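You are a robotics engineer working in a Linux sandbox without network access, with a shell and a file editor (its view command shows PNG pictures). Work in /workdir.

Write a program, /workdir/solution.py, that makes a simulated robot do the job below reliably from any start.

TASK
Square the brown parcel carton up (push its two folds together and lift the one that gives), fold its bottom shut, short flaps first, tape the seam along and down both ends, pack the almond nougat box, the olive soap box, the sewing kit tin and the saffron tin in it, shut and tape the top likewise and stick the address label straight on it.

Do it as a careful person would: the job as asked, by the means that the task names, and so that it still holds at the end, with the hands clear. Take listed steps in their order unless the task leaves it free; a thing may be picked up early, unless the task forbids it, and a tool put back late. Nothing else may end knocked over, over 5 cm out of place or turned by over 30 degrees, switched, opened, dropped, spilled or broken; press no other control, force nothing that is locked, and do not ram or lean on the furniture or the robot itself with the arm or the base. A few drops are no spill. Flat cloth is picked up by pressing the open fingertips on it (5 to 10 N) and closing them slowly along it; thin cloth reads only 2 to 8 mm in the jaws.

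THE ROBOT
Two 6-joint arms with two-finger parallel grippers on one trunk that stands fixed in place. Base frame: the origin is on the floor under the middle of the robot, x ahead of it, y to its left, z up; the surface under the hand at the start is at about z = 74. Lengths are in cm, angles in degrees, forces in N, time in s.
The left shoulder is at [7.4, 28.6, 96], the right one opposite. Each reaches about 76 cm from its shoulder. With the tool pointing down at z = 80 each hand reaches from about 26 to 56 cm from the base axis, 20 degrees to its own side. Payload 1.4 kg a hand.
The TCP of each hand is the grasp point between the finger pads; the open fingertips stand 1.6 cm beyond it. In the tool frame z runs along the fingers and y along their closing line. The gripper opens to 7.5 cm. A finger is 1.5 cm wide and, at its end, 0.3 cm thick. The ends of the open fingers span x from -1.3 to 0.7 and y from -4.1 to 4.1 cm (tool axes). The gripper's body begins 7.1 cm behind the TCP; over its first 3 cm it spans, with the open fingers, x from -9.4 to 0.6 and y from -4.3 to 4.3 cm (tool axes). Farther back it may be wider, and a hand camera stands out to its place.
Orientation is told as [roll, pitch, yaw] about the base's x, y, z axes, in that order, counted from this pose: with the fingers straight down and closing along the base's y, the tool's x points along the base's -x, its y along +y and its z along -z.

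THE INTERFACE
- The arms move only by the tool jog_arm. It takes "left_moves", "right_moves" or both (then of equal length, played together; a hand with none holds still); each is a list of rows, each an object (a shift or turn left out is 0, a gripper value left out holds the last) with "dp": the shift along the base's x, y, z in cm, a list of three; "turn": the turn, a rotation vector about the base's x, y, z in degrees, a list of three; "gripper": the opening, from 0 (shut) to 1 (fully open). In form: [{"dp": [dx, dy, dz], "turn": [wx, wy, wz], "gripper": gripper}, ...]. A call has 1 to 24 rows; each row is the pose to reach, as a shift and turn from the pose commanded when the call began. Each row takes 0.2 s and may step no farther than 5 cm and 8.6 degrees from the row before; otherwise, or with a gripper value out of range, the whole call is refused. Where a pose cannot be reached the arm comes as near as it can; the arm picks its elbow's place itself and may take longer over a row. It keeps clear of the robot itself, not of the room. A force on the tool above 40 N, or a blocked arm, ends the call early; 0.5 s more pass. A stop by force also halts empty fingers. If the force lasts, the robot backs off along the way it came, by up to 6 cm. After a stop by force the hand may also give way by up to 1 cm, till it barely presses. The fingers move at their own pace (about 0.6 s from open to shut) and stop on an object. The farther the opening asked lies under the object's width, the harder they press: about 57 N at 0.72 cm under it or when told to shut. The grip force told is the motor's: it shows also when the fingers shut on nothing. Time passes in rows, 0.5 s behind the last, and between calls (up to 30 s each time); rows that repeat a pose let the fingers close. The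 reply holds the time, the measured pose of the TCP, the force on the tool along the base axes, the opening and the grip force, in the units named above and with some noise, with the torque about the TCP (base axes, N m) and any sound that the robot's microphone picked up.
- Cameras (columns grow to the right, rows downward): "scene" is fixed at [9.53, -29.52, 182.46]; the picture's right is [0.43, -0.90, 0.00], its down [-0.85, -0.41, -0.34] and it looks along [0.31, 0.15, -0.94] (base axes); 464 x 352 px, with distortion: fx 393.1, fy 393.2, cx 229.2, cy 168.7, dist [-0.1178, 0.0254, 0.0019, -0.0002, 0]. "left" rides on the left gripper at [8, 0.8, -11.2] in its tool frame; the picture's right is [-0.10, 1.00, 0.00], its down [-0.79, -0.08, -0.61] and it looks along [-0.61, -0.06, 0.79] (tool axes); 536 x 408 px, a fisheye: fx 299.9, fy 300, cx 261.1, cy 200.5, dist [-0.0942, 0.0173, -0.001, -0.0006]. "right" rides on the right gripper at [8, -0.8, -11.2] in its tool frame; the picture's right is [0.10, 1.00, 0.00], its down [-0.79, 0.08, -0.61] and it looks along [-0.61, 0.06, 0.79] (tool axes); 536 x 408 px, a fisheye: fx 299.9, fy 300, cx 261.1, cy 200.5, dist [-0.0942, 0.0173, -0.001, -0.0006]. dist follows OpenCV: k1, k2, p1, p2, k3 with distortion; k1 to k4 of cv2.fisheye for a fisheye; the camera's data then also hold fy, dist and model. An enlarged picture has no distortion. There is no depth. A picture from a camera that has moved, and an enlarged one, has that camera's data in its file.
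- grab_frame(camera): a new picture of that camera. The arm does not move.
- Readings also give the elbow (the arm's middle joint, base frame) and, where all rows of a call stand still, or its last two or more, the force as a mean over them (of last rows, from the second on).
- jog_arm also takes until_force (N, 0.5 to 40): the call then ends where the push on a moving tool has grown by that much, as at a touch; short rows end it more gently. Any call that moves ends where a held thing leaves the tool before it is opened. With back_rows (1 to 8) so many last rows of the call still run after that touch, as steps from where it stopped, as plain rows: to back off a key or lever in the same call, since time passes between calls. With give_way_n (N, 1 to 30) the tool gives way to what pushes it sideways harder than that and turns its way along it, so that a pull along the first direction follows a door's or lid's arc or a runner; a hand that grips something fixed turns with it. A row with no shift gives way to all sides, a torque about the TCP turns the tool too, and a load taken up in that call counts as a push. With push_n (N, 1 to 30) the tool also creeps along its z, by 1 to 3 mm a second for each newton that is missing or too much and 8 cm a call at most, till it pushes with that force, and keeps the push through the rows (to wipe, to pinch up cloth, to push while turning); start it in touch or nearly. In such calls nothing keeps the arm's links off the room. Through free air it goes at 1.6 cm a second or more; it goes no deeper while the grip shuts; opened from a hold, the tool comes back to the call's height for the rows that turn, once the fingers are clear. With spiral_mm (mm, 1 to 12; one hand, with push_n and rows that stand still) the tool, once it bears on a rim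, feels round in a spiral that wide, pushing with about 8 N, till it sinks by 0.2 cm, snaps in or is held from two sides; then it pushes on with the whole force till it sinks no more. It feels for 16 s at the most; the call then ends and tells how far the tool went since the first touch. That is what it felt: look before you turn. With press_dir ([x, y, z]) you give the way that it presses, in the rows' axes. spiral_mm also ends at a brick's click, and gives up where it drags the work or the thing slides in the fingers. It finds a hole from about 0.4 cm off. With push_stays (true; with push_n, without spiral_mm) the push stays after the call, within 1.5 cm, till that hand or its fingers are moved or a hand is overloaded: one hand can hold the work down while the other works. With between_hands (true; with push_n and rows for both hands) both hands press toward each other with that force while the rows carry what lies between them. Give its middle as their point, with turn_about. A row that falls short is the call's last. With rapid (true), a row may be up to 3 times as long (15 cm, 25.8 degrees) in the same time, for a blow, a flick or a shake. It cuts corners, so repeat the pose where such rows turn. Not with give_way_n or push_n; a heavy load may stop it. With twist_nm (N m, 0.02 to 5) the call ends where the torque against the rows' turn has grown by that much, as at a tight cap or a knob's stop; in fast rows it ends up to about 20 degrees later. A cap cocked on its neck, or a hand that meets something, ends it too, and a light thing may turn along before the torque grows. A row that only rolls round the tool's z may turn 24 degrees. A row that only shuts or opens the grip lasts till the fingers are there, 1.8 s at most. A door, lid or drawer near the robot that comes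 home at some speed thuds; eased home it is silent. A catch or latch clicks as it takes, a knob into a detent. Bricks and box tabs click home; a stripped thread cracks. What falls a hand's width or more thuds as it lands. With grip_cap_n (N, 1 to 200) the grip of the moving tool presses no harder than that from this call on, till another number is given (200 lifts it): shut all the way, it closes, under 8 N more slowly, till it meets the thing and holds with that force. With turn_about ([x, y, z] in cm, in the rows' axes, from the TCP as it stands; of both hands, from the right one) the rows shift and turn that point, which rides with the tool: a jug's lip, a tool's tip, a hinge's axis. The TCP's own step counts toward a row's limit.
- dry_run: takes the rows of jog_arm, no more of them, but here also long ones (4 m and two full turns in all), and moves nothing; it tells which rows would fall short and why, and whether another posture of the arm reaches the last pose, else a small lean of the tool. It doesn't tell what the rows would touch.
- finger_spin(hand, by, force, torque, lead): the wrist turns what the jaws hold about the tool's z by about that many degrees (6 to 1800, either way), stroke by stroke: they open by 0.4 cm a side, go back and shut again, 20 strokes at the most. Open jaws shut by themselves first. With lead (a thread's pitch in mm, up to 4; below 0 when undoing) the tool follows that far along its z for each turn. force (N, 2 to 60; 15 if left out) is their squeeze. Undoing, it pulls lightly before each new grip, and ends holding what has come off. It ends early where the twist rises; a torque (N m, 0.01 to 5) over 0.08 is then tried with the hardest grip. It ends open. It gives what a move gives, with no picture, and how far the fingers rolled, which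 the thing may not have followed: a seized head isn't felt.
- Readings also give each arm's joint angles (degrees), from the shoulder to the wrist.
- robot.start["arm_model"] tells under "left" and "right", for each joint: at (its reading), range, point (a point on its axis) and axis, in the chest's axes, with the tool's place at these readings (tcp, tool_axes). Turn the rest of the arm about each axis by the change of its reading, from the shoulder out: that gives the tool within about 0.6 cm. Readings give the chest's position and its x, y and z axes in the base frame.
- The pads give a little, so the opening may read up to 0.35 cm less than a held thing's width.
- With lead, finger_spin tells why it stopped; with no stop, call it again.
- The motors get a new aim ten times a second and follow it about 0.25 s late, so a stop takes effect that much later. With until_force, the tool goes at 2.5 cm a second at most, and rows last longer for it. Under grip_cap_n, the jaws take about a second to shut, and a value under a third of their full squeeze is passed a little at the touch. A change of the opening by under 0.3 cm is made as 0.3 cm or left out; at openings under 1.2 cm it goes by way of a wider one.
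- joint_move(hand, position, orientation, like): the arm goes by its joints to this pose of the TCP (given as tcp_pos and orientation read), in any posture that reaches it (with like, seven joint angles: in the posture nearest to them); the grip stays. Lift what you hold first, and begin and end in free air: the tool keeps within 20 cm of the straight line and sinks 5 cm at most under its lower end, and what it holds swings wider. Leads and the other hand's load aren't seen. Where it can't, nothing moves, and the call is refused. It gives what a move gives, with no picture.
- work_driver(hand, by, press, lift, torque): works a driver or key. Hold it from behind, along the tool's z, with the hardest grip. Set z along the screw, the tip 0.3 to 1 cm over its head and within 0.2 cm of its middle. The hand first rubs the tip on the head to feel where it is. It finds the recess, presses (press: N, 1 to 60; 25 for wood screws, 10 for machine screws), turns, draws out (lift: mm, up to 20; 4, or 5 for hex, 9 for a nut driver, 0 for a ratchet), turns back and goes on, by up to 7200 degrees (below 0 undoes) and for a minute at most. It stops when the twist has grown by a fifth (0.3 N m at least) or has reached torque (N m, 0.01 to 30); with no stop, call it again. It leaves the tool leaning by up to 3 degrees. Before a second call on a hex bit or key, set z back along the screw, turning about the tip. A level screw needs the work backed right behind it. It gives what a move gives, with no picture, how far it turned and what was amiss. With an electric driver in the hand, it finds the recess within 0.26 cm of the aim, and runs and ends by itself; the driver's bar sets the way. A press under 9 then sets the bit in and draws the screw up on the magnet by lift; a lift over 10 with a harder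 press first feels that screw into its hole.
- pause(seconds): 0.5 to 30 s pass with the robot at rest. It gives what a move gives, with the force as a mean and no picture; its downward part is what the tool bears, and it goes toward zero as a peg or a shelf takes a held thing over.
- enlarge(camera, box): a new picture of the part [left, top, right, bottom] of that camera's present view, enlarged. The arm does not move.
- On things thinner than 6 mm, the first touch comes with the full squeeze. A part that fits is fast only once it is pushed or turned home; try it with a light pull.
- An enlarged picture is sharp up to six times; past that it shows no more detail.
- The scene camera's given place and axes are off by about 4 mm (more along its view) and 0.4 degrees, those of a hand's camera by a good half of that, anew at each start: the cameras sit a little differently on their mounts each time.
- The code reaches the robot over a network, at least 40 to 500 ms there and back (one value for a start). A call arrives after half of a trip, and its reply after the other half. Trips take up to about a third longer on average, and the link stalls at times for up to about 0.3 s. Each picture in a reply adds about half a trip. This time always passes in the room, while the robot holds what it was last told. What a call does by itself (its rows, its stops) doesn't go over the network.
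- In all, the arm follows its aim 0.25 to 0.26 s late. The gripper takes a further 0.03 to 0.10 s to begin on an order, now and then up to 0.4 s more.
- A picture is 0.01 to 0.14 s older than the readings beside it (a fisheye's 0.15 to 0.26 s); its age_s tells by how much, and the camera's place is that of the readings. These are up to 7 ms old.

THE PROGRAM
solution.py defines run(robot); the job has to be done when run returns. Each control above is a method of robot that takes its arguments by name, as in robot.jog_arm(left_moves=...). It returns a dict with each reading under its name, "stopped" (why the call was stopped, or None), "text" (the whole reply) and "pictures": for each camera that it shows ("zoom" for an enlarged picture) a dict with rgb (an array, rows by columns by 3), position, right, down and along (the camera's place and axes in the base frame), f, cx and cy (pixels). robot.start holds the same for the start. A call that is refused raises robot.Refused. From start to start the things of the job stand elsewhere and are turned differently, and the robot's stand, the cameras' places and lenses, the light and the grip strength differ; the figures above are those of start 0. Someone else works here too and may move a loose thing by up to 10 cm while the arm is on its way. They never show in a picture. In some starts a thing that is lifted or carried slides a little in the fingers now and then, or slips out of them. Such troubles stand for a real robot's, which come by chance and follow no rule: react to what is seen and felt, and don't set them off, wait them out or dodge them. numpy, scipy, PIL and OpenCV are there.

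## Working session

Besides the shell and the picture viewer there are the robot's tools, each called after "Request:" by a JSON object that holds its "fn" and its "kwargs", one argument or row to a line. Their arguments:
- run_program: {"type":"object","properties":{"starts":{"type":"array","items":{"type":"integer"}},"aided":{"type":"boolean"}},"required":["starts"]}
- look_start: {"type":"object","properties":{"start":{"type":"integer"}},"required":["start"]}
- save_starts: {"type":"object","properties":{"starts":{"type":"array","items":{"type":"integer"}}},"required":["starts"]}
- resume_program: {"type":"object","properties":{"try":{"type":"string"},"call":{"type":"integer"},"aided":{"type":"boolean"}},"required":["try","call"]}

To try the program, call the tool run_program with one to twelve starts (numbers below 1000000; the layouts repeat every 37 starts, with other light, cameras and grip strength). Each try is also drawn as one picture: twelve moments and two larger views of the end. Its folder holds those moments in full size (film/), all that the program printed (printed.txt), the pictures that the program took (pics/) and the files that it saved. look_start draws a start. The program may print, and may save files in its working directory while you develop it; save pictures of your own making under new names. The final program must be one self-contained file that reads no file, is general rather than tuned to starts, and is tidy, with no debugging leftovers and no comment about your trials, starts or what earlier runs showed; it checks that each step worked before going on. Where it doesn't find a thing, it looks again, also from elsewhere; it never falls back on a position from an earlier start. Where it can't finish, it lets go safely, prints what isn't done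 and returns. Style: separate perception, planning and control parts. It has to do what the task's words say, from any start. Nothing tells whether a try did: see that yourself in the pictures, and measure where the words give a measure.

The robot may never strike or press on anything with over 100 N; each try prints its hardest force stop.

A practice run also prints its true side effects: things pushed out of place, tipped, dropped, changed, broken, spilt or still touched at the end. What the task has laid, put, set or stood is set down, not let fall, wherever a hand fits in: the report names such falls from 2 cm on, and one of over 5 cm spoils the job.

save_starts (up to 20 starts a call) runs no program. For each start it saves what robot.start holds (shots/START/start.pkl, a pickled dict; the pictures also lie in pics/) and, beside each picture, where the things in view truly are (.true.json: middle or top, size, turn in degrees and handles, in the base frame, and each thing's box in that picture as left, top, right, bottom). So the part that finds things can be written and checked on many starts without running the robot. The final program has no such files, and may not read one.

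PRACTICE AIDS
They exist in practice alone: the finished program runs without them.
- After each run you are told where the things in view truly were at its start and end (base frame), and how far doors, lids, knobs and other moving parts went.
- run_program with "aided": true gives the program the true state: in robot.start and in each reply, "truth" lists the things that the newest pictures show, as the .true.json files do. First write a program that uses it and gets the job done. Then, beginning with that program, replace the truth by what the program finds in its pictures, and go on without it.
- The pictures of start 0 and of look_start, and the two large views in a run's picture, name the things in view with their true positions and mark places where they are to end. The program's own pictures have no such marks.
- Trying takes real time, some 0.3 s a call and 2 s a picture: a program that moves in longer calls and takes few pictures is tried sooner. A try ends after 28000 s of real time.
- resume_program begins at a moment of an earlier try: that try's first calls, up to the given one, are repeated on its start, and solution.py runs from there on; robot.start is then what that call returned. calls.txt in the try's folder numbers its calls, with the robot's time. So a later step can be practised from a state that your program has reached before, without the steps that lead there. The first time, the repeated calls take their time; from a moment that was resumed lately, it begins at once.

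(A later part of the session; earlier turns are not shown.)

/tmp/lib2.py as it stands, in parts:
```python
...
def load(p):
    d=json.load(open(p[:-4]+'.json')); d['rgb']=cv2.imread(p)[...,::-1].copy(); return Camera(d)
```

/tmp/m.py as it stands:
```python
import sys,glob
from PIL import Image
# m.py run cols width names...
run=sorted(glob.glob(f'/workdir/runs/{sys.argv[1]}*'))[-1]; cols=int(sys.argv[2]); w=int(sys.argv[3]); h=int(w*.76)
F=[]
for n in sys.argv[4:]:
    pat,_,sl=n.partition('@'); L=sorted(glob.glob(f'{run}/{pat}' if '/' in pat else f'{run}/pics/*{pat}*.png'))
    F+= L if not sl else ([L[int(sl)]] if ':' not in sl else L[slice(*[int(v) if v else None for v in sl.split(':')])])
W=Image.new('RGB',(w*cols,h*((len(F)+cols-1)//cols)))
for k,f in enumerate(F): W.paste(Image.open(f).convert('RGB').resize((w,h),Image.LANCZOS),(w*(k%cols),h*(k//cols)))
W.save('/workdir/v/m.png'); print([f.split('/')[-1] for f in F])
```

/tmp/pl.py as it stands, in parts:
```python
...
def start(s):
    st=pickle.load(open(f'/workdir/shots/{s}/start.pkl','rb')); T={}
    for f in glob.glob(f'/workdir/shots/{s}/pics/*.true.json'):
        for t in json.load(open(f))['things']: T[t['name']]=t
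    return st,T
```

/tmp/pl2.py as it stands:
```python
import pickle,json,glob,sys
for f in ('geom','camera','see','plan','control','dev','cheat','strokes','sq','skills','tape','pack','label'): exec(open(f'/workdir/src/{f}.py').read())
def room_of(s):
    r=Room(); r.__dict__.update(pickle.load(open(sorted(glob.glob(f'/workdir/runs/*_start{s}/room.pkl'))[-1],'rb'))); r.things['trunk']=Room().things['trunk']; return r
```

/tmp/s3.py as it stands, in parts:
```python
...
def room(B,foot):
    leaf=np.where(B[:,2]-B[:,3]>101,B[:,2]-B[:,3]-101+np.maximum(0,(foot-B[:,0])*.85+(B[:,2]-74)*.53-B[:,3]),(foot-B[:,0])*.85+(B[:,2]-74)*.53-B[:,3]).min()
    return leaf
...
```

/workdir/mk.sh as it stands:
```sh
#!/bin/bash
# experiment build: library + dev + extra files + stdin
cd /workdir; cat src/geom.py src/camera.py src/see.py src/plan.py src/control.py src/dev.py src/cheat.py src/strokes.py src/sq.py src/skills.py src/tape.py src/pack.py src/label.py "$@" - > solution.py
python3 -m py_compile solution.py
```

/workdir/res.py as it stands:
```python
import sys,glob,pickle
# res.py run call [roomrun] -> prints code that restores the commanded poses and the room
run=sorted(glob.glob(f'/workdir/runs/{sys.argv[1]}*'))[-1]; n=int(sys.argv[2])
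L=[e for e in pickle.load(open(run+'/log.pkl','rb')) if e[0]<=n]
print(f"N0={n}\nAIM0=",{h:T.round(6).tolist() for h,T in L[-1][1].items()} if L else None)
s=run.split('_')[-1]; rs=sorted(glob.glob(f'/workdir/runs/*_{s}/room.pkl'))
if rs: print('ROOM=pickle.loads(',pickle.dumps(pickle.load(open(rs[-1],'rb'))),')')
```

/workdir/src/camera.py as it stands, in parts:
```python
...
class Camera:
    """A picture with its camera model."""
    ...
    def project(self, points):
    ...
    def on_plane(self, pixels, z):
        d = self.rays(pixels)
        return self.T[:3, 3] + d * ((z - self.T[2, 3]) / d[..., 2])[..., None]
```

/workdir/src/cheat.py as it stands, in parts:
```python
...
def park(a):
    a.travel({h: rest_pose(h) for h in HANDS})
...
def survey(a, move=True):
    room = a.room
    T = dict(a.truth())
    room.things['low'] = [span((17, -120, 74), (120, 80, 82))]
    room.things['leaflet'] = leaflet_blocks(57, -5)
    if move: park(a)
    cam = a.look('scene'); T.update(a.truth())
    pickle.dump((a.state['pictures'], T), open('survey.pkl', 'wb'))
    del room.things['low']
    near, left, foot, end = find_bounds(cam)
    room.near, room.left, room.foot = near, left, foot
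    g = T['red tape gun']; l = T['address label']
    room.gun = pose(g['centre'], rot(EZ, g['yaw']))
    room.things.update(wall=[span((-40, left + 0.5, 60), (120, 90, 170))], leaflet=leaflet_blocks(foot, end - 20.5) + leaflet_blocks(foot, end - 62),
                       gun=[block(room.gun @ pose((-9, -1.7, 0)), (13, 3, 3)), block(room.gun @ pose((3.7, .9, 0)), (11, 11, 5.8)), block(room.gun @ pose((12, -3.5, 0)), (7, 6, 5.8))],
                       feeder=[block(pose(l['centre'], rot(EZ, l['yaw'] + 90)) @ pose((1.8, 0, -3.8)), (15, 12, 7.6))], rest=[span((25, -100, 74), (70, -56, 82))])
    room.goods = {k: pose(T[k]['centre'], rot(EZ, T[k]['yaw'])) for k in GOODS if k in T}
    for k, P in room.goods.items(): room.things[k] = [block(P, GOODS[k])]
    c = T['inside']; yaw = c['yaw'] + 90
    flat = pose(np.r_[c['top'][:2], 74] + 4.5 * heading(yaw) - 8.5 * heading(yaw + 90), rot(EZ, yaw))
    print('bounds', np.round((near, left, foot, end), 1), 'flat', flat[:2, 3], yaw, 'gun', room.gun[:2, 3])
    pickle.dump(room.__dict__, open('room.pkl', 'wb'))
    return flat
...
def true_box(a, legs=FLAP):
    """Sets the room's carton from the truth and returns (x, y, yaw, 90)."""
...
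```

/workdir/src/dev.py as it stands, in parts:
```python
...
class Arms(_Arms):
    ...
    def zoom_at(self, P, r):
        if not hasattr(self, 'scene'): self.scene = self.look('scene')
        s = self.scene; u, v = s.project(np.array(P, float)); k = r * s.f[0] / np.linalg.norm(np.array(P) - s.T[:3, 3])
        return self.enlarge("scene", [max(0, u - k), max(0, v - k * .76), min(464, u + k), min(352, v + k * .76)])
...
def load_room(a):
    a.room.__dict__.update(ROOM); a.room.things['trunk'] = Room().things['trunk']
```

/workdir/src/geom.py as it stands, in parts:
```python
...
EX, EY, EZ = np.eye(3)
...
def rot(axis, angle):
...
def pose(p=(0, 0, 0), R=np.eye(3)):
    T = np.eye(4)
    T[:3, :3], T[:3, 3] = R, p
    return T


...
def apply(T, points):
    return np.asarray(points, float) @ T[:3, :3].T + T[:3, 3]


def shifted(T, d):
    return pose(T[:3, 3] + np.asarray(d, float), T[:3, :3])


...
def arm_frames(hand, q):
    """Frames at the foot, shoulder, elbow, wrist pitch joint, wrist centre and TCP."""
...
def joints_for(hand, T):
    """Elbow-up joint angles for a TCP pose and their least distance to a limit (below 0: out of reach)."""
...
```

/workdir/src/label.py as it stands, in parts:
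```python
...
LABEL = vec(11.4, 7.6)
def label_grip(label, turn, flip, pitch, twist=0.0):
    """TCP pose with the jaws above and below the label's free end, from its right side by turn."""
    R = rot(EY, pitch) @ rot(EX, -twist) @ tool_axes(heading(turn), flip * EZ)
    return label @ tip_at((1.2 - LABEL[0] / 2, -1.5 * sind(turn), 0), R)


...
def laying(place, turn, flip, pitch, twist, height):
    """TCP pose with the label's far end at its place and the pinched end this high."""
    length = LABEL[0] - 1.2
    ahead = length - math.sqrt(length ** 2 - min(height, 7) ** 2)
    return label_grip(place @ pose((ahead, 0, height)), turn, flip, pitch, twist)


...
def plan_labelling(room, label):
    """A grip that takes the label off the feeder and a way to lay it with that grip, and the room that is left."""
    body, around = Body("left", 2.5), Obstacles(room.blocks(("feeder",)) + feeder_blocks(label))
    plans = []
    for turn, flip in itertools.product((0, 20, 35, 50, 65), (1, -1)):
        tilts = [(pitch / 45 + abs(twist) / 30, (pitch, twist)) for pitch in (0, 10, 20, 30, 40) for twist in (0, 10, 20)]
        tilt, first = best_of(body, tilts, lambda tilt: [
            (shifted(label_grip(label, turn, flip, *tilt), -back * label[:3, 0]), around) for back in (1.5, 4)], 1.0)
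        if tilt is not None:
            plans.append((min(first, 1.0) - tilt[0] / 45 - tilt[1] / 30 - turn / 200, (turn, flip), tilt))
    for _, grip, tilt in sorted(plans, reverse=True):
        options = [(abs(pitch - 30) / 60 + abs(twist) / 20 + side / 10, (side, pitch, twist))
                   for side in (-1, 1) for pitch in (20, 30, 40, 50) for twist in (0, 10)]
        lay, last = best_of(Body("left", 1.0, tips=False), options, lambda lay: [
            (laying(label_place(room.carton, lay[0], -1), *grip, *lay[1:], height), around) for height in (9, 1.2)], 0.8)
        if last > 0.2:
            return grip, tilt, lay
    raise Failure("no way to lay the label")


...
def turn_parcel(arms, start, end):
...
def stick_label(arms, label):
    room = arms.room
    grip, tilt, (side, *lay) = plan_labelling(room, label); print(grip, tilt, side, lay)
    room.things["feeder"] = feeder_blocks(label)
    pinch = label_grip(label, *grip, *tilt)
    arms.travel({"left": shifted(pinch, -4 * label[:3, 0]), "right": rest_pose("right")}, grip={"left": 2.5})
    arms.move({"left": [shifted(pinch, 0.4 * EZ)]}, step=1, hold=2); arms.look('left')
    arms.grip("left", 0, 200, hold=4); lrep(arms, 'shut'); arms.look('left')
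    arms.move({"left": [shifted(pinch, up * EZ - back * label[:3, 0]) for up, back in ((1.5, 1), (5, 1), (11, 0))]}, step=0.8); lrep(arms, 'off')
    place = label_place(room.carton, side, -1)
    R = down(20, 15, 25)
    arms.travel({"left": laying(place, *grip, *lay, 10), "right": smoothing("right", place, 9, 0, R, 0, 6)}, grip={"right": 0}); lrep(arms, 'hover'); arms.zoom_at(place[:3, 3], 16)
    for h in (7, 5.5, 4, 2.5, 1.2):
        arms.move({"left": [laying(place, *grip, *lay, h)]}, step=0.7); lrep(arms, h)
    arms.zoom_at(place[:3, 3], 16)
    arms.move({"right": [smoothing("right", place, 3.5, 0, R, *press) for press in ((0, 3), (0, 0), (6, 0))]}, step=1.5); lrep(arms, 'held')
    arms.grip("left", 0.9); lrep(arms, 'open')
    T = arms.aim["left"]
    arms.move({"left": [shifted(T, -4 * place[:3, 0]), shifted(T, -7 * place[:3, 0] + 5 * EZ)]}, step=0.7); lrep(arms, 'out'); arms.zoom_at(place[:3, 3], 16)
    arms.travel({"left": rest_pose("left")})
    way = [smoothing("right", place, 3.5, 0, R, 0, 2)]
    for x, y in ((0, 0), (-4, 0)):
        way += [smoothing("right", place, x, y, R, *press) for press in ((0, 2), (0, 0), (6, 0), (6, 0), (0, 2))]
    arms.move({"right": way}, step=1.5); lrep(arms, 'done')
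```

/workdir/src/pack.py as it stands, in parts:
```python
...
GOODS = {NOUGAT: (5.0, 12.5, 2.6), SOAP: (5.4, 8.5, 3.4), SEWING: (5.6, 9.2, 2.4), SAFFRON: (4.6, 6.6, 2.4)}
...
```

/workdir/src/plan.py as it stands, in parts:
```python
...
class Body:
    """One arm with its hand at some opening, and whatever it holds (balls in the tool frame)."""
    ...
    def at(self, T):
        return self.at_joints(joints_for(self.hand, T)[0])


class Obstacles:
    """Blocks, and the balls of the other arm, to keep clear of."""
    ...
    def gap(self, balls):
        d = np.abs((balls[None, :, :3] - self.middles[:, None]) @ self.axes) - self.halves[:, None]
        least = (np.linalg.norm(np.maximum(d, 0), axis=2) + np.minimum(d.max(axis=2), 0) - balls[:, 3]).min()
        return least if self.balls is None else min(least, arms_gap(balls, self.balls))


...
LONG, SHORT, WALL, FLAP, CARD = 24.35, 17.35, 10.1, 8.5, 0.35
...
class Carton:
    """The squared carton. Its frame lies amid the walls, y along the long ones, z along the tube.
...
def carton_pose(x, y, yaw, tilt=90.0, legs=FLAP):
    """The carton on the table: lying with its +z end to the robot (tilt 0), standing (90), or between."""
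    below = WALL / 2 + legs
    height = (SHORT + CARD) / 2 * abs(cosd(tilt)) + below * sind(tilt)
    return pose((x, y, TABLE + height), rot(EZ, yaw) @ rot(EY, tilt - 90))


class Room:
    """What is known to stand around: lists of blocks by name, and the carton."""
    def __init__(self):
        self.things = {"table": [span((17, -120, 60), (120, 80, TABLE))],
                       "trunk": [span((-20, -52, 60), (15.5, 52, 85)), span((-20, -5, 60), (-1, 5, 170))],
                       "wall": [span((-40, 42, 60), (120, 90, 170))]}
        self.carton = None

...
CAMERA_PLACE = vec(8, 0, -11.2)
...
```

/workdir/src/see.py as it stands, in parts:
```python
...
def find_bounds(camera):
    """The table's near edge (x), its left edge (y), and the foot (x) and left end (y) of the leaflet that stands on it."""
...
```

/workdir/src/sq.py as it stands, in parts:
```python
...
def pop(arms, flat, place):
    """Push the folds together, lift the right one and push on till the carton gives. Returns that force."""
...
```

Request:
{"fn": "resume_program", "kwargs": {
  "try": "121_start7",
  "call": 342,
  "aided": true
}}

```text
start 7: the program crashed; ended at 779 s after 3 calls; force stops 0; side effects: none; picture: runs/124_start7/film.png
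truly, at the start (base frame, cm): brown parcel carton middle [46.0, 4.5, 74.2], turned -90.0 degrees; almond nougat box middle [60.4, -43.7, 75.3], turned -1.0 degrees; brown parcel carton inside top [41.5, 4.5, 82.8], turned -90.0 degrees; olive soap box middle [39.0, -31.2, 75.7], turned -88.0 degrees; sewing kit tin middle [51.2, -30.5, 75.2], turned -71.0 degrees; saffron tin middle [36.4, -46.7, 75.2], turned -98.0 degrees; address label middle [50.5, 42.5, 81.5], turned -90.0 degrees; drawer front panel middle [38.3, -70.0, 77.6], turned -90.0 degrees; softener insert middle [42.5, -53.6, 75.9], turned -87.0 degrees; label feeder middle [53.1, 42.5, 77.7], turned -90.0 degrees; liquid detergent gate middle [55.0, -54.0, 76.8], turned -85.0 degrees; red tape gun middle [49.4, 26.5, 76.9], turned 0.0 degrees; soap drawer body middle [54.6, -70.0, 76.4], turned -90.0 degrees; bleach insert middle [41.5, -85.9, 75.9], turned -94.0 degrees; brown parcel carton left bottom flap middle [37.0, 8.0, 74.9], turned to 0.0 degrees (shut 90.0, open 0.0); brown parcel carton left wall middle [46.0, 8.0, 74.9], turned to 2.0 degrees (shut 90.0, open 0.0)
truly, at the end (base frame, cm): brown parcel carton middle [49.5, -5.9, 79.2], turned -137.0 degrees; address label middle [50.5, 42.5, 81.5], turned -90.0 degrees; brown parcel carton right wall middle [34.9, -7.6, 79.2], turned to 92.1 degrees (shut 90.0, open 0.0); brown parcel carton left wall middle [52.8, 9.0, 79.2], turned to 92.1 degrees (shut 90.0, open 0.0); brown parcel carton right top flap middle [38.1, -4.9, 82.9], turned to 104.0 degrees (shut 90.0, open 0.0); brown parcel carton left top flap middle [49.5, 6.1, 83.9], turned to 90.0 degrees (shut 90.0, open 0.0); brown parcel carton right bottom flap middle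 [38.2, -4.8, 74.5], turned to 89.7 degrees (shut 90.0, open 0.0); red tape gun middle [48.4, 26.1, 76.9], turned -4.0 degrees; brown parcel carton front top flap middle [46.6, -2.8, 84.3], turned to 90.3 degrees (shut 90.0, open 0.0); brown parcel carton back top flap middle [41.1, 4.1, 84.3], turned to 90.2 degrees (shut 90.0, open 0.0); brown parcel carton front bottom flap middle [46.6, -2.8, 74.2], turned to 90.0 degrees (shut 90.0, open 0.0); brown parcel carton back wall middle [38.2, 7.2, 79.2], turned to 87.9 degrees (shut 90.0, open 0.0); carton leaflet middle [80.9, -4.0, 87.3], turned -90.0 degrees; label feeder middle [53.1, 42.5, 77.7], turned -90.0 degrees; softener insert middle [42.5, -53.6, 75.9], turned -87.0 degrees
truly, parts that move: brown parcel carton left bottom flap turns from 90 (shut) to 0 (open) degrees: 0 at the start, 0 to 0 on the way, 0 at the end; brown parcel carton left wall turns from 90 (shut) to 0 (open) degrees: 2 at the start, 2 to 92.1 on the way, 92.1 at the end; brown parcel carton back top flap turns from 90 (shut) to 0 (open) degrees: 90.2 at the start, 90.2 to 90.2 on the way, 90.2 at the end; brown parcel carton back wall turns from 90 (shut) to 0 (open) degrees: 87.9 at the start, 87.9 to 87.9 on the way, 87.9 at the end; brown parcel carton left top flap turns from 90 (shut) to 0 (open) degrees: 90 at the start, 90 to 90 on the way, 90 at the end; brown parcel carton right top flap turns from 90 (shut) to 0 (open) degrees: 104 at the start, 104 to 104 on the way, 104 at the end; brown parcel carton right wall turns from 90 (shut) to 0 (open) degrees: 92.1 at the start, 92.1 to 92.1 on the way, 92.1 at the end; brown parcel carton front top flap turns from 90 (shut) to 0 (open) degrees: 90.3 at the start, 90.3 to 90.3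 on the way, 90.3 at the end
left 1.0537730806931112 [ 0.38 -0.73 -0.56]
right 1.46825386242386 [ 0.17  0.81 -0.56]
  SHORT 343 right row 24 (row 24: the arm would meet the robot's body; short by 0.8 cm and 1.0 degrees)
  SHORT 344 right row 1 (row 1: the arm would meet the robot's body; short by 1.3 cm and 2.0 degrees)
  SHORT 345 right row 1 (row 1: the arm would meet the robot's body; short by 1.2 cm and 2.0 degrees)
Traceback (most recent call last):
  File "solution.py", line 1597, in run
    turn_parcel(a,(44,.8,-48.2,90),(43,0,3,90)); park(a); true_box(a,CARD)
    ~~~~~~~~~~~^^^^^^^^^^^^^^^^^^^^^^^^^^^^^^^^
  File "solution.py", line 1554, in turn_parcel
    arms.travel(holding(*way[0], 0, 3), grip=dict.fromkeys(HANDS, 0))
    ~~~~~~~~~~~^^^^^^^^^^^^^^^^^^^^^^^^^^^^^^^^^^^^^^^^^^^^^^^^^^^^^^
  File "solution.py", line 662, in travel
    raise Failure("an arm cannot get to where it is needed")
<run_path>.Failure: an arm cannot get to where it is needed
```

```bash
cd /workdir && cat > /tmp/t10.py <<'EOF'
exec(open('/tmp/pl2.py').read())
r=room_of(7)
for k in GOODS: r.things.pop(k,None)
L=pickle.load(open('/workdir/runs/124_start7/log.pkl','rb'))
for n,aim in L:
    T=aim['right']; q=joints_for('right',T)[0]; B=Body('right').at(T); print(n,T[:3,3],T[:3,2],q)
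    ob=Obstacles(r.things['trunk']); g=[ob.gap(B[i:i+1]) for i in range(len(B))]; i=np.argsort(g)[:3]; print(B[i],np.array(g)[i],i,len(B))
    F=arm_frames('right',q); print([f[:3,3] for f in F]); print('cam',apply(T,CAMERA_PLACE))
EOF
python3 /tmp/t10.py | head -8
```

```text
343 [ 31.55 -10.67  81.28] [ 0.51  0.65 -0.56] [ 16.45  20.38 162.43 -52.73  61.33  59.4 ]
[[ 18.96 -13.94  86.9    2.  ]
 [ 22.13 -16.31  87.56   1.5 ]
 [  7.92 -29.43  96.     4.2 ]] [1.95 5.61 6.8 ] [56 55 69] 74
[array([  6., -30.,  96.]), array([  7.92, -29.43,  96.  ]), array([ 16.73, -26.83, 120.75]), array([ 21.33, -25.47,  95.98]), array([ 26.76, -23.87,  91.22]), array([ 31.55, -10.67,  81.28])]
cam [ 19.21 -13.62  86.62]
344 [ 31.54 -10.68  81.28] [ 0.51  0.65 -0.56] [ 16.43  20.37 162.46 -52.74  61.31  59.38]
[[ 18.95 -13.95  86.9    2.  ]
```

```bash
cd /workdir && sed -i 's/span((-20, -52, 60), (15.5, 52, 85))/span((-20, -52, 60), (17, 52, 86))/' src/plan.py && python3 res.py 121_start7 342 > /tmp/r.py; ./mk.sh /tmp/r.py <<'EOF'
def run(robot):
    a=Arms(robot,Room()); load_room(a)
    for k in GOODS: a.room.things.pop(k)
    a.room.carton=c=Carton(carton_pose(44,.8,-48.2,90,CARD),90,90)
    turn_parcel(a,(44,.8,-48.2,90),(43,0,3,90)); park(a); true_box(a,CARD)
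    stick_label(a,pose((50.5,42.5,81.5))); park(a); a.zoom_at(a.room.carton.T[:3,3],20)
EOF
```

```text
(no output)
```

Request:
{"fn": "resume_program", "kwargs": {
  "try": "121_start7",
  "call": 342,
  "aided": true
}}

```text
start 7: the program ran to its end; ended at 843 s after 45 calls; force stops 0; side effects: none; picture: runs/125_start7/film.png
truly, at the start (base frame, cm): brown parcel carton middle [46.0, 4.5, 74.2], turned -90.0 degrees; almond nougat box middle [60.4, -43.7, 75.3], turned -1.0 degrees; brown parcel carton inside top [41.5, 4.5, 82.8], turned -90.0 degrees; olive soap box middle [39.0, -31.2, 75.7], turned -88.0 degrees; sewing kit tin middle [51.2, -30.5, 75.2], turned -71.0 degrees; saffron tin middle [36.4, -46.7, 75.2], turned -98.0 degrees; address label middle [50.5, 42.5, 81.5], turned -90.0 degrees; drawer front panel middle [38.3, -70.0, 77.6], turned -90.0 degrees; softener insert middle [42.5, -53.6, 75.9], turned -87.0 degrees; label feeder middle [53.1, 42.5, 77.7], turned -90.0 degrees; liquid detergent gate middle [55.0, -54.0, 76.8], turned -85.0 degrees; red tape gun middle [49.4, 26.5, 76.9], turned 0.0 degrees; soap drawer body middle [54.6, -70.0, 76.4], turned -90.0 degrees; bleach insert middle [41.5, -85.9, 75.9], turned -94.0 degrees; brown parcel carton left bottom flap middle [37.0, 8.0, 74.9], turned to 0.0 degrees (shut 90.0, open 0.0); brown parcel carton left wall middle [46.0, 8.0, 74.9], turned to 2.0 degrees (shut 90.0, open 0.0)
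truly, at the end (base frame, cm): brown parcel carton middle [50.8, -0.4, 79.2], turned -96.0 degrees; address label middle [50.5, 42.5, 81.5], turned -90.0 degrees; brown parcel carton left top flap middle [42.9, 8.8, 83.9], turned to 90.0 degrees (shut 90.0, open 0.0); brown parcel carton left wall middle [43.6, 13.0, 79.2], turned to 92.1 degrees (shut 90.0, open 0.0); brown parcel carton back top flap middle [37.9, 1.7, 84.3], turned to 90.2 degrees (shut 90.0, open 0.0); softener insert middle [42.5, -53.6, 75.9], turned -87.0 degrees; drawer front panel middle [38.3, -70.0, 77.6], turned -90.0 degrees; brown parcel carton back wall middle [33.6, 2.2, 79.2], turned to 87.9 degrees (shut 90.0, open 0.0); red tape gun middle [48.4, 26.1, 76.9], turned -4.0 degrees; brown parcel carton front top flap middle [46.5, 0.1, 84.3], turned to 90.2 degrees (shut 90.0, open 0.0); label feeder middle [53.1, 42.5, 77.7], turned -90.0 degrees
truly, parts that move: brown parcel carton left bottom flap turns from 90 (shut) to 0 (open) degrees: 0 at the start, 0 to 0 on the way, 0 at the end; brown parcel carton left wall turns from 90 (shut) to 0 (open) degrees: 2 at the start, 2 to 92.1 on the way, 92.1 at the end; brown parcel carton back top flap turns from 90 (shut) to 0 (open) degrees: 90.2 at the start, 90.2 to 90.2 on the way, 90.2 at the end; brown parcel carton back wall turns from 90 (shut) to 0 (open) degrees: 87.9 at the start, 87.9 to 87.9 on the way, 87.9 at the end; brown parcel carton left top flap turns from 90 (shut) to 0 (open) degrees: 90 at the start, 90 to 90 on the way, 90 at the end; brown parcel carton right top flap turns from 90 (shut) to 0 (open) degrees: 104 at the start, 103.9 to 104 on the way, 103.9 at the end; brown parcel carton right wall turns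 from 90 (shut) to 0 (open) degrees: 92.1 at the start, 92.1 to 92.1 on the way, 92.1 at the end; brown parcel carton front top flap turns from 90 (shut) to 0 (open) degrees: 90.3 at the start, 90.2 to 90.3 on the way, 90.2 at the end
left 1.0537730806931112 [ 0.38 -0.73 -0.56]
right 1.0447783573250908 [-0.04  0.82 -0.56]
true box 42.1 0.9 -7.1
(0, -1) (20, 0) -1 [30, 0]
[354] shut (array([ 3.2, 42.3, -3.3]), -82.9, 0, [81.4, 81.6]) tips [-1.4 41.8 -3.4] [-16.7 -54.3  19.7] 0.0 [-0. -1. -0.] [0. 0. 0.]
[357] off (array([ 3.2, 42.3, -3.3]), -82.9, 0, [81.4, 81.6]) tips [-1.4 41.8  7.1] [-16.8 -54.3  19.7] 0.0 [ 0.  0. -1.] [ 1. -1.  1.]
[360] hover (array([ 3.2, 42.3, -3.3]), -82.9, 0, [81.4, 81.6]) tips [-4.2  2.   9.9] [-3.1 -8.4  6.8] 0.0 [-2. -0. -0.] [0. 0. 0.]
[364] 7 (array([ 3.2, 42.3, -3.3]), -82.9, 0, [81.4, 81.6]) tips [-4.   1.9  7.2] [-3.  -8.4  6.8] 0.0 [ 1.  1. -1.] [-1. -1. -1.]
[366] 5.5 (array([ 3.2, 42.3, -3.3]), -82.9, 0, [81.4, 81.6]) tips [-4.2  3.   5.6] [-3.  -8.4  6.8] 0.0 [-5. -2.  1.] [-1.  0. -0.]
[368] 4 (array([ 3.2, 42.3, -3.3]), -82.9, 0, [81.4, 81.6]) tips [-4.1  3.6  4.1] [-3.  -8.4  6.8] 0.0 [ 1. -0.  1.] [-2. -0.  1.]
[370] 2.5 (array([ 3.2, 42.3, -3.3]), -82.9, 0, [81.4, 81.6]) tips [-4.2  4.3  2.6] [-3.  -8.4  6.8] 0.0 [ 0. -0. -0.] [-1. -0.  0.]
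[372] 1.2 (array([ 3.2, 42.3, -3.3]), -82.9, 0, [81.4, 81.6]) tips [-4.1  4.5  1.3] [-3.  -8.4  6.8] 0.0 [ 0. -0.  2.] [-2. -0.  1.]
[375] held (array([ 3.2, 42.3, -3.3]), -82.9, 0, [81.4, 81.6]) tips [-4.1  4.5  1.3] [-3.1 -3.4  0.2] 0.0 [-0. -1.  1.] [-0.  0.  5.]
[377] open (array([ 3.2, 42.3, -3.3]), -82.9, 0, [81.4, 81.6]) tips [-4.1  4.5  1.3] [-3.2 -3.3  0.2] 1.01 [ 1. -2.  1.] [ 0. -1.  4.]
[379] out (array([ 3.2, 42.3, -3.3]), -82.9, 0, [81.4, 81.6]) tips [-4.3 11.4  5.7] [-3.2 -3.3  0.2] 1.01 [-0.  0. -1.] [0. 0. 5.]
[384] done (array([ 3.2, 42.3, -3.3]), -82.9, 0, [81.4, 81.6]) tips [-20.4  25.8  21.8] [-3.   4.7  2.1] 1.01 [0. 2. 1.] [ 1.  0. -1.]
```

```bash
cd /workdir && python3 /tmp/m.py 125 2 700 'pics/*left.png'; grep -n "" runs/125_start7/calls.txt | sed -n 343,356p | cut -d: -f2 | tr '\n' ';'
```

```text
['410_left.png', '413_left.png']
343 777.1 s jog_arm;344 778.0 s jog_arm;345 782.6 s jog_arm;346 784.6 s jog_arm;347 789.0 s jog_arm;348 789.1 s grab_frame;349 794.6 s jog_arm;350 795.3 s jog_arm;351 797.3 s jog_arm;352 797.3 s grab_frame;353 799.1 s jog_arm;354 799.2 s grab_frame;355 799.3 s grab_frame;356 803.1 s jog_arm;
```

View /workdir/v/m.png

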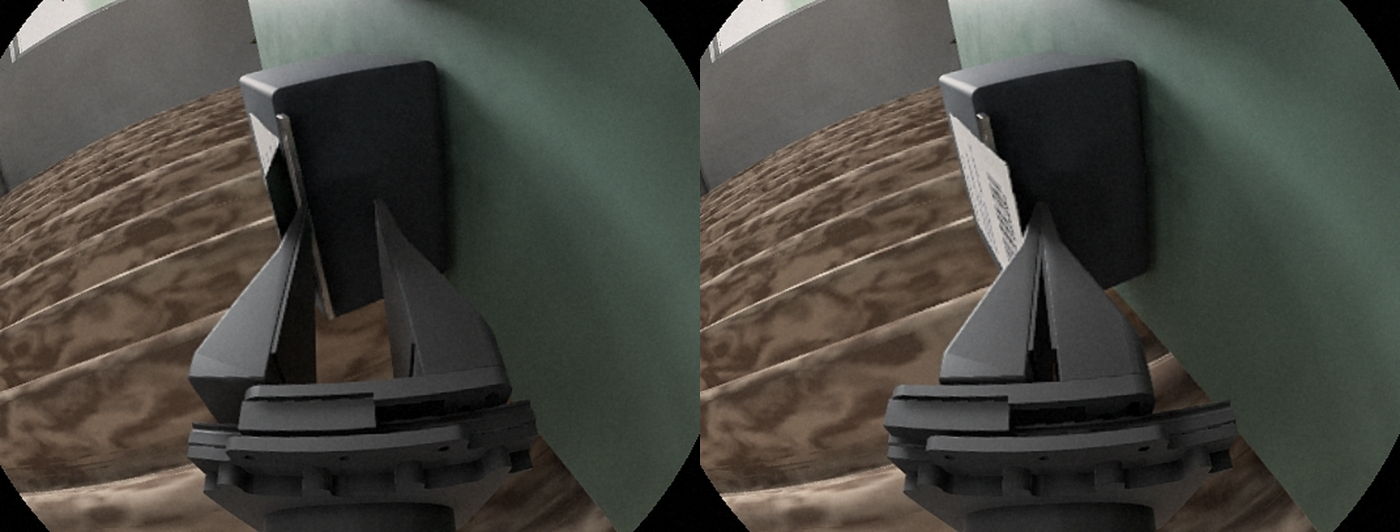

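```bash
cd /workdir && python3 - <<'EOF'
p='/workdir/src/label.py'; s=open(p).read()
s=s.replace('Body("left", 2.5), Obst','Body("left", 4.5), Obst').replace('grip={"left": 2.5}','grip={"left": 4.5}')
s=s.replace('pinch = label_grip(label, *grip, *tilt)','pinch = shifted(label_grip(label, *grip, *tilt), 0.9 * EZ)').replace('[shifted(pinch, 0.4 * EZ)]','[pinch]')
s=s.replace('(shifted(label_grip(label, turn, flip, *tilt), -back * label[:3, 0]), around) for back in (1.5, 4)','(shifted(label_grip(label, turn, flip, *tilt), 0.5 * EZ - back * label[:3, 0]), around) for back in (2, 4)')
s=s.replace('1.2 - LABEL[0] / 2','1.5 - LABEL[0] / 2').replace('LABEL[0] - 1.2','LABEL[0] - 1.5')
open(p,'w').write(s)
EOF
python3 res.py 125_start7 348 > /tmp/r.py; ./mk.sh /tmp/r.py <<'EOF'
def run(robot):
    a=Arms(robot,Room()); load_room(a)
    for k in GOODS: a.room.things.pop(k)
    a.room.carton=c=Carton(carton_pose(42.1,.9,-7.1,90,CARD),90,90)
    stick_label(a,pose((50.5,42.5,81.5))); park(a); a.zoom_at(a.room.carton.T[:3,3],20)
EOF
```

```text
(no output)
```

Request:
{"fn": "resume_program", "kwargs": {
  "try": "125_start7",
  "call": 348,
  "aided": true
}}

```text
start 7: the program ran to its end; ended at 842 s after 38 calls; force stops 0; side effects: none; picture: runs/126_start7/film.png
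truly, at the start (base frame, cm): brown parcel carton middle [46.0, 4.5, 74.2], turned -90.0 degrees; almond nougat box middle [60.4, -43.7, 75.3], turned -1.0 degrees; brown parcel carton inside top [41.5, 4.5, 82.8], turned -90.0 degrees; olive soap box middle [39.0, -31.2, 75.7], turned -88.0 degrees; sewing kit tin middle [51.2, -30.5, 75.2], turned -71.0 degrees; saffron tin middle [36.4, -46.7, 75.2], turned -98.0 degrees; address label middle [50.5, 42.5, 81.5], turned -90.0 degrees; drawer front panel middle [38.3, -70.0, 77.6], turned -90.0 degrees; softener insert middle [42.5, -53.6, 75.9], turned -87.0 degrees; label feeder middle [53.1, 42.5, 77.7], turned -90.0 degrees; liquid detergent gate middle [55.0, -54.0, 76.8], turned -85.0 degrees; red tape gun middle [49.4, 26.5, 76.9], turned 0.0 degrees; soap drawer body middle [54.6, -70.0, 76.4], turned -90.0 degrees; bleach insert middle [41.5, -85.9, 75.9], turned -94.0 degrees; brown parcel carton left bottom flap middle [37.0, 8.0, 74.9], turned to 0.0 degrees (shut 90.0, open 0.0); brown parcel carton left wall middle [46.0, 8.0, 74.9], turned to 2.0 degrees (shut 90.0, open 0.0)
truly, at the end (base frame, cm): brown parcel carton middle [50.8, -0.4, 79.2], turned -96.0 degrees; address label middle [38.8, 2.1, 84.5], turned 172.0 degrees; brown parcel carton left top flap middle [42.9, 8.8, 83.9], turned to 89.9 degrees (shut 90.0, open 0.0); brown parcel carton left wall middle [43.6, 13.0, 79.2], turned to 92.1 degrees (shut 90.0, open 0.0); brown parcel carton back top flap middle [37.9, 1.7, 84.3], turned to 90.2 degrees (shut 90.0, open 0.0); softener insert middle [42.5, -53.6, 75.9], turned -87.0 degrees; brown parcel carton back wall middle [33.6, 2.2, 79.2], turned to 87.9 degrees (shut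 90.0, open 0.0); drawer front panel middle [38.3, -70.0, 77.6], turned -90.0 degrees; red tape gun middle [48.4, 26.1, 76.9], turned -4.0 degrees; brown parcel carton front top flap middle [46.5, 0.1, 84.3], turned to 90.2 degrees (shut 90.0, open 0.0); label feeder middle [53.1, 42.5, 77.7], turned -90.0 degrees
truly, parts that move: brown parcel carton left bottom flap turns from 90 (shut) to 0 (open) degrees: 0 at the start, 0 to 0 on the way, 0 at the end; brown parcel carton left wall turns from 90 (shut) to 0 (open) degrees: 2 at the start, 2 to 92.1 on the way, 92.1 at the end; brown parcel carton back top flap turns from 90 (shut) to 0 (open) degrees: 90.2 at the start, 90.2 to 90.2 on the way, 90.2 at the end; brown parcel carton back wall turns from 90 (shut) to 0 (open) degrees: 87.9 at the start, 87.9 to 87.9 on the way, 87.9 at the end; brown parcel carton left top flap turns from 90 (shut) to 0 (open) degrees: 90 at the start, 89.9 to 90 on the way, 89.9 at the end; brown parcel carton right top flap turns from 90 (shut) to 0 (open) degrees: 104 at the start, 103.9 to 104 on the way, 103.9 at the end; brown parcel carton right wall turns from 90 (shut) to 0 (open) degrees: 92.1 at the start, 92.1 to 92.1 on the way, 92.1 at the end; brown parcel carton front top flap turns from 90 (shut) to 0 (open) degrees: 90.3 at the start, 90.2 to 90.3 on the way, 90.2 at the end
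(0, -1) (20, 0) -1 [30, 0]
[354] shut (array([ 3.4, 42.3, -2.6]), -83.9, 2, [81.5, 83.0]) tips [-1.  41.9 -1.5] [-16.8 -54.3  19.7] 0.04 [-3.  1.  5.] [ 1. -0.  0.]
[357] off (array([ 2.2, 42.3,  4.4]), -83.9, 36, [86.0, 92.4]) tips [-1.2 41.8  8. ] [-16.8 -54.3  19.7] 0.04 [-1.  0. -2.] [1. 0. 0.]
[359] hover (array([-3. , -0.9,  6.9]), -0.9, 43, [87.9, 95.5]) tips [-4.   1.5 10. ] [-3.7 -8.8  6.5] 0.04 [-3. -1.  0.] [-1. -0. -1.]
[363] 7 (array([-3. , -1. ,  4.2]), -0.9, 43, [85.2, 92.8]) tips [-4.1  1.4  7.2] [-3.7 -8.8  6.5] 0.04 [1. 1. 2.] [-1. -1. -0.]
[365] 5.5 (array([-3.2, -0.5,  3.1]), -1.9, 37, [84.5, 91.2]) tips [-4.1  2.5  5.6] [-3.7 -8.8  6.5] 0.04 [-1. -1.  1.] [-2. -2.  0.]
[367] 4 (array([-3.3,  0.1,  2.3]), -1.9, 27, [84.5, 89.7]) tips [-4.1  3.5  4.1] [-3.7 -8.8  6.5] 0.04 [ 0. -1.  1.] [-1. -0. -1.]
[369] 2.5 (array([-3.3,  0.2,  1.5]), -1.9, 18, [84.5, 88.2]) tips [-4.2  3.8  2.6] [-3.7 -8.8  6.5] 0.04 [-0. -0.  0.] [-2. -1.  1.]
[371] 1.2 (array([-3.4,  0.5,  0.9]), -1.9, 6, [84.5, 87.0]) tips [-4.2  4.3  1.3] [-3.7 -8.8  6.5] 0.04 [-1. -0.  0.] [-1. -1.  0.]
[374] held (array([-3.4,  0.5,  0.9]), -1.9, 6, [84.5, 87.0]) tips [-4.2  4.3  1.3] [-3.5 -3.4  0.3] 0.04 [-0. -2.  1.] [2. 0. 6.]
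[376] open (array([-3.4,  0.6,  0.6]), -0.9, 6, [84.5, 86.4]) tips [-4.3  4.3  1.2] [-3.6 -3.4  0.2] 0.86 [ 0.  0. -0.] [-1. -0.  7.]
[378] out (array([-3.4,  0.8, -0.3]), -0.9, 0, [84.4, 84.6]) tips [-4.3 11.2  5.7] [-3.6 -3.4  0.2] 0.86 [-2. -1. -2.] [ 0. -1.  6.]
[383] done (array([-3.4,  0.8, -0.3]), -0.9, 0, [84.5, 84.6]) tips [-20.5  25.8  21.6] [-3.6  4.2  1.8] 0.86 [-0.  0.  2.] [-0.  1. -0.]
```

```bash
cd /workdir && python3 /tmp/m.py 126 2 600 'pics/*zoom.png'
```

```text
['420_zoom.png', '431_zoom.png', '438_zoom.png', '445_zoom.png']
```

View /workdir/v/m.png

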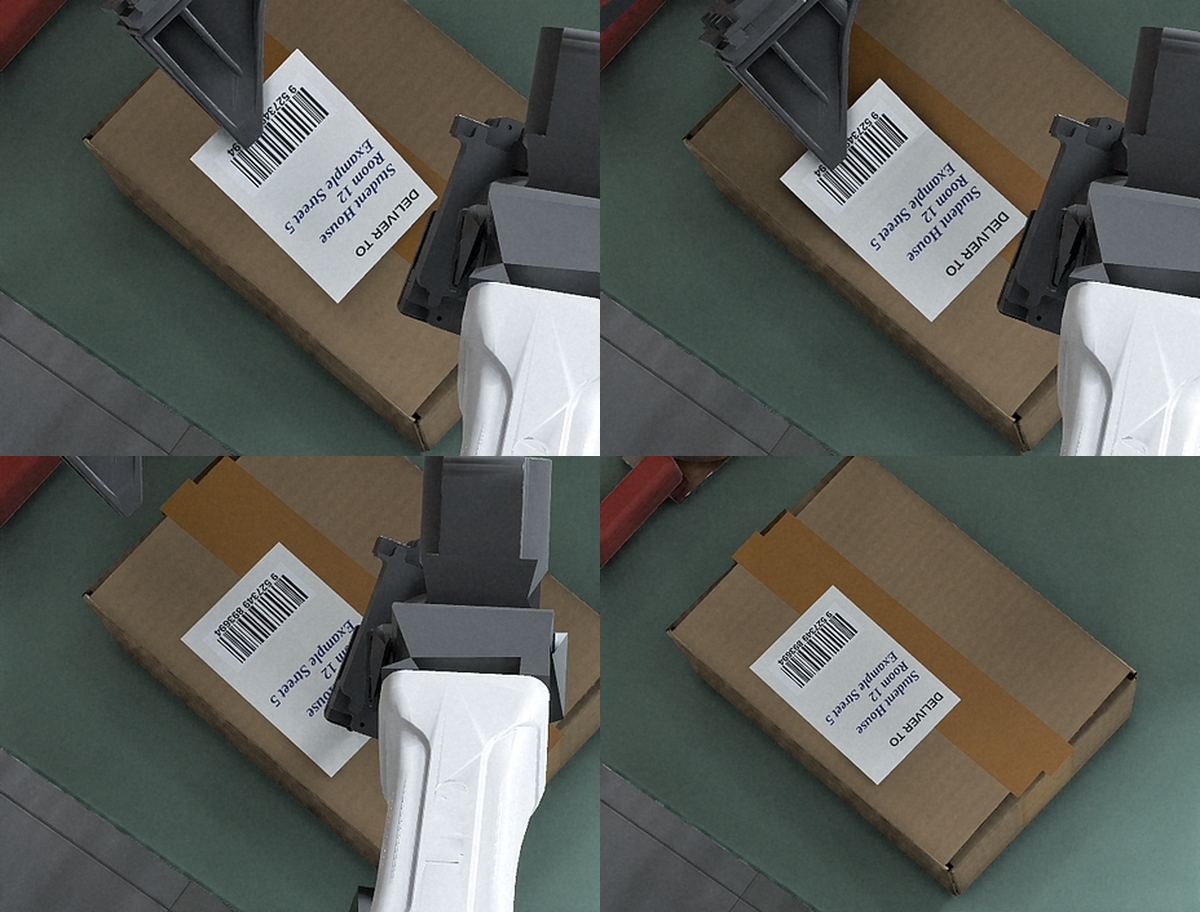

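```bash
cd /workdir && cat > /tmp/lay.py <<'EOF'
exec(open('/tmp/pl2.py').read())
def truth(s):
    T={}
    for f in sorted(glob.glob(f'/workdir/shots/{s}/pics/*.true.json')):
        d=json.load(open(f)); d=d if isinstance(d,list) else d.get('things',d)
        T.update({t['name'].replace('brown parcel carton ',''):t for t in d})
    return T
def scene_of(s):
    return Camera(pickle.load(open(f'/workdir/shots/{s}/start.pkl','rb'))['pictures']['scene'])
EOF
cat > /tmp/t11.py <<'EOF'
exec(open('/tmp/lay.py').read())
for s in range(37):
    T=truth(s); cam=scene_of(s); b=find_bounds(cam)
    d=json.load(open(glob.glob(f'/workdir/shots/{s}/pics/*scene.true.json')[0])); d=d if isinstance(d,list) else d.get('things',d)
    off=[]
    for t in d:
        if t['name'] in GOODS or t['name']=='address label':
            P=pose(t['centre'],rot(EZ,t['yaw'])); c=apply(P,np.array(list(itertools.product((-.5,.5),repeat=3)))*t['size']); uv=cam.project(c)
            bx=np.array(t.get('box') or t.get('box_px')); 
            if abs((bx[2]-bx[0])-np.ptp(uv[:,0]))<2.5 and abs((bx[3]-bx[1])-np.ptp(uv[:,1]))<2.5:
                m=(uv.min(0)+uv.max(0))/2; off.append((cam.on_plane((bx[:2]+bx[2:])/2,t['centre'][2])-cam.on_plane(m,t['centre'][2]))[:2])
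    g=T.get('red tape gun'); c=T.get('inside'); lf=T.get('carton leaflet')
    G=np.array([T[k]['centre'][:2] for k in GOODS if k in T])
    print(f'{s:2d}',np.round(cam.T[:3,3]).astype(int),np.round(b).astype(int),lf and np.round(lf['centre'][:2]).astype(int),'gun',g and np.round(g['centre'][:2]).astype(int),'flat',c and (np.round(c['top'][:2]).astype(int),c['yaw']+90),'good',len(G),len(G) and np.round(G[G[:,1].argmax()]).astype(int),'off',len(off) and np.round(np.mean(off,0),1))
EOF
python3 /tmp/t11.py | sed 's/array//g; s/  */ /g'
```

```text
 0 [ 10 -30 182] [20 53 63 9] None gun None flat (([32, 2]), 15.0) good 4 [ 44 -32] off [-0.6 -0.2]
 1 [ 16 -25 187] [26 47 69 19] None gun [47 22] flat (([34, -1]), 3.0) good 4 [ 58 -27] off [-0.5 0.1]Traceback (most recent call last):
  File "/tmp/t11.py", line 10, in <module>
    if abs((bx[2]-bx[0])-np.ptp(uv[:,0]))<2.5 and abs((bx[3]-bx[1])-np.ptp(uv[:,1]))<2.5:
            ~~^^^
IndexError: too many indices for array: array is 0-dimensional, but 1 were indexed
```

```bash
cd /workdir && sed -i "s/if t\['name'\] in GOODS or t\['name'\]=='address label':/if (t['name'] in GOODS or t['name']=='address label') and (t.get('box') or t.get('box_px')):/" /tmp/t11.py && python3 /tmp/t11.py | sed 's/array//g; s/  */ /g; s/[()]//g'
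```

```text
 0 [ 10 -30 182] [20 53 63 9] None gun None flat [32, 2], 15.0 good 4 [ 44 -32] off [-0.6 -0.2]
 1 [ 16 -25 187] [26 47 69 19] None gun [47 22] flat [34, -1], 3.0 good 4 [ 58 -27] off [-0.5 0.1]
 2 [ 4 47 212] [21 61 66 26] None gun [44 36] flat [36, 14], 0.0 good 4 [ 27 -21] off [-0.2 -1.3]
 3 [ 19 17 191] [31 59 71 17] None gun None flat [42, 8], 24.0 good 4 [ 59 -26] off [-0.1 1.2]
 4 [ 10 -18 189] [17 42 57 20] None gun [40 15] flat [30, -6], -16.0 good 4 [ 54 -36] off [-0.6 -0.3]
 5 [ 10 -11 215] [26 59 71 27] None gun [51 30] flat [42, 7], -5.0 good 4 [ 64 -13] off [-0.2 1.1]
 6 [ 3 -19 180] [26 48 73 3] None gun [48 22] flat [46, -2], 11.0 good 4 [ 30 -30] off [0.3 0.3]
 7 [ 22 -25 188] [27 54 72 18] None gun [49 26] flat [42, 4], 0.0 good 4 [ 51 -30] off [0.5 0.4]
 8 [ 25 -25 184] [31 43 76 7] None gun [55 18] flat [42, -2], -8.0 good 4 [ 66 -28] off [-0.3 0.2]
 9 [ -48 -165 219] [25 46 70 12] None gun [48 20] flat [39, -2], 4.0 good 4 [ 41 -36] off [-0.1 -0.5]
10 [ 16 13 183] [21 58 88 21] [73 -3] gun [42 32] flat [45, 10], 0.0 good 4 [ 30 -22] off [-0.4 0.3]
11 [ 19 -7 186] [21 43 64 4] None gun [47 16] flat [40, -6], -6.0 good 4 [ 36 -40] off [-0.7 0.7]
12 [ 0 -27 215] [21 49 63 18] None gun [45 21] flat [40, -1], 7.0 good 4 [ 63 -33] off [0.9 0.4]
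13 [ -3 -26 216] [19 57 58 27] None gun [41 31] flat [36, 9], 5.0 good 4 [ 37 -25] off [-1.7 -0.7]
14 [ 14 -5 186] [21 63 59 23] None gun None flat [34, 15], -4.0 good 4 [ 28 -19] off [-0.2 0.3]
15 [ 0 -15 221] [19 48 60 -7] None gun [43 22] flat [33, -1], 23.0 good 4 [ 36 -34] off [-1.7 0.3]
16 [ 18 -19 182] [21 57 66 22] None gun [46 31] flat [38, 7], -19.0 good 4 [ 58 -12] off [ 0.1 -0.2]
17 [ 32 -17 189] [36 47 80 11] None gun [60 19] flat [43, -6], 11.0 good 4 [ 70 -26] off [-0.2 -0.5]
18 [ 17 2 185] [16 58 61 23] None gun [39 32] flat [32, 10], 0.0 good 4 [ 35 -27] off [-0.1 0.5]
19 [ 14 -24 184] [16 58 58 17] None gun [40 31] flat [33, 9], -2.0 good 4 [ 32 -24] off [-0.4 0.6]
20 [ -71 -127 149] [20 57 60 19] None gun None flat [34, 10], 1.0 good 4 [ 33 -24] off [1.2 0.8]
21 [ 12 -9 184] [26 53 72 26] None gun [52 26] flat [31, 4], 5.0 good 4 [ 34 -30] off [-0.1 0.8]
22 [ 2 -1 149] [18 49 57 11] None gun [36 22] flat [33, 0], 8.0 good 4 [ 56 -34] off [-0.8 0.9]
23 [ 26 -13 188] [27 52 73 16] None gun [52 27] flat [47, 7], 0.0 good 4 [ 35 -22] off [ 0.4 -0.5]
24 [ 13 -12 188] [17 60 61 31] None gun [46 31] flat [28, 9], 2.0 good 4 [ 50 -22] off [0.8 1.1]
25 [ 18 -6 188] [21 53 65 15] None gun [43 26] flat [28, 0], 4.0 good 4 [ 54 -30] off [0.1 0.1]
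26 [ 5 -15 185] [22 49 67 11] None gun [41 22] flat [44, 1], -18.0 good 4 [ 34 -36] off [1. 0.5]
27 [ 20 17 185] [21 48 67 12] None gun [44 22] flat [36, 0], 0.0 good 4 [ 57 -34] off [ 0.3 -0.1]
28 [ 20 -17 190] [30 52 67 26] None gun None flat [42, 3], 3.0 good 4 [ 38 -30] off [-0.5 -0.1]
29 [ 15 -29 182] [20 43 63 10] None gun [46 16] flat [34, -6], 13.0 good 4 [ 55 -38] off [-0.7 0.2]
30 [ 31 -9 186] [31 53 77 17] None gun [54 26] flat [46, 4], 0.0 good 4 [ 44 -31] off [ 0.4 -0.2]
31 [ 18 -30 185] [27 43 73 0] None gun [52 16] flat [50, -7], -14.0 good 4 [ 42 -41] off [ 0.6 -0.4]
32 [ 13 -18 186] [21 53 60 25] None gun [45 26] flat [37, 5], -3.0 good 4 [ 32 -30] off [-0.3 0.2]
33 [-42 -75 221] [22 60 63 24] None gun [39 32] flat [32, 10], 0.0 good 4 [ 41 -26] off [1.8 0.8]
34 [ 7 16 185] [18 53 59 22] [68 0] gun [38 27] flat [30, 7], -1.0 good 4 [ 50 -30] off [0.5 0.1]
35 [ 17 -19 186] [30 63 75 45] None gun None flat [46, 13], -19.0 good 4 [ 64 -19] off [-0.9 0.1]
36 [ 21 -42 185] [22 43 66 6] None gun [46 16] flat [30, -9], 27.0 good 4 [ 58 -36] off [ 0.9 -0.2]
```

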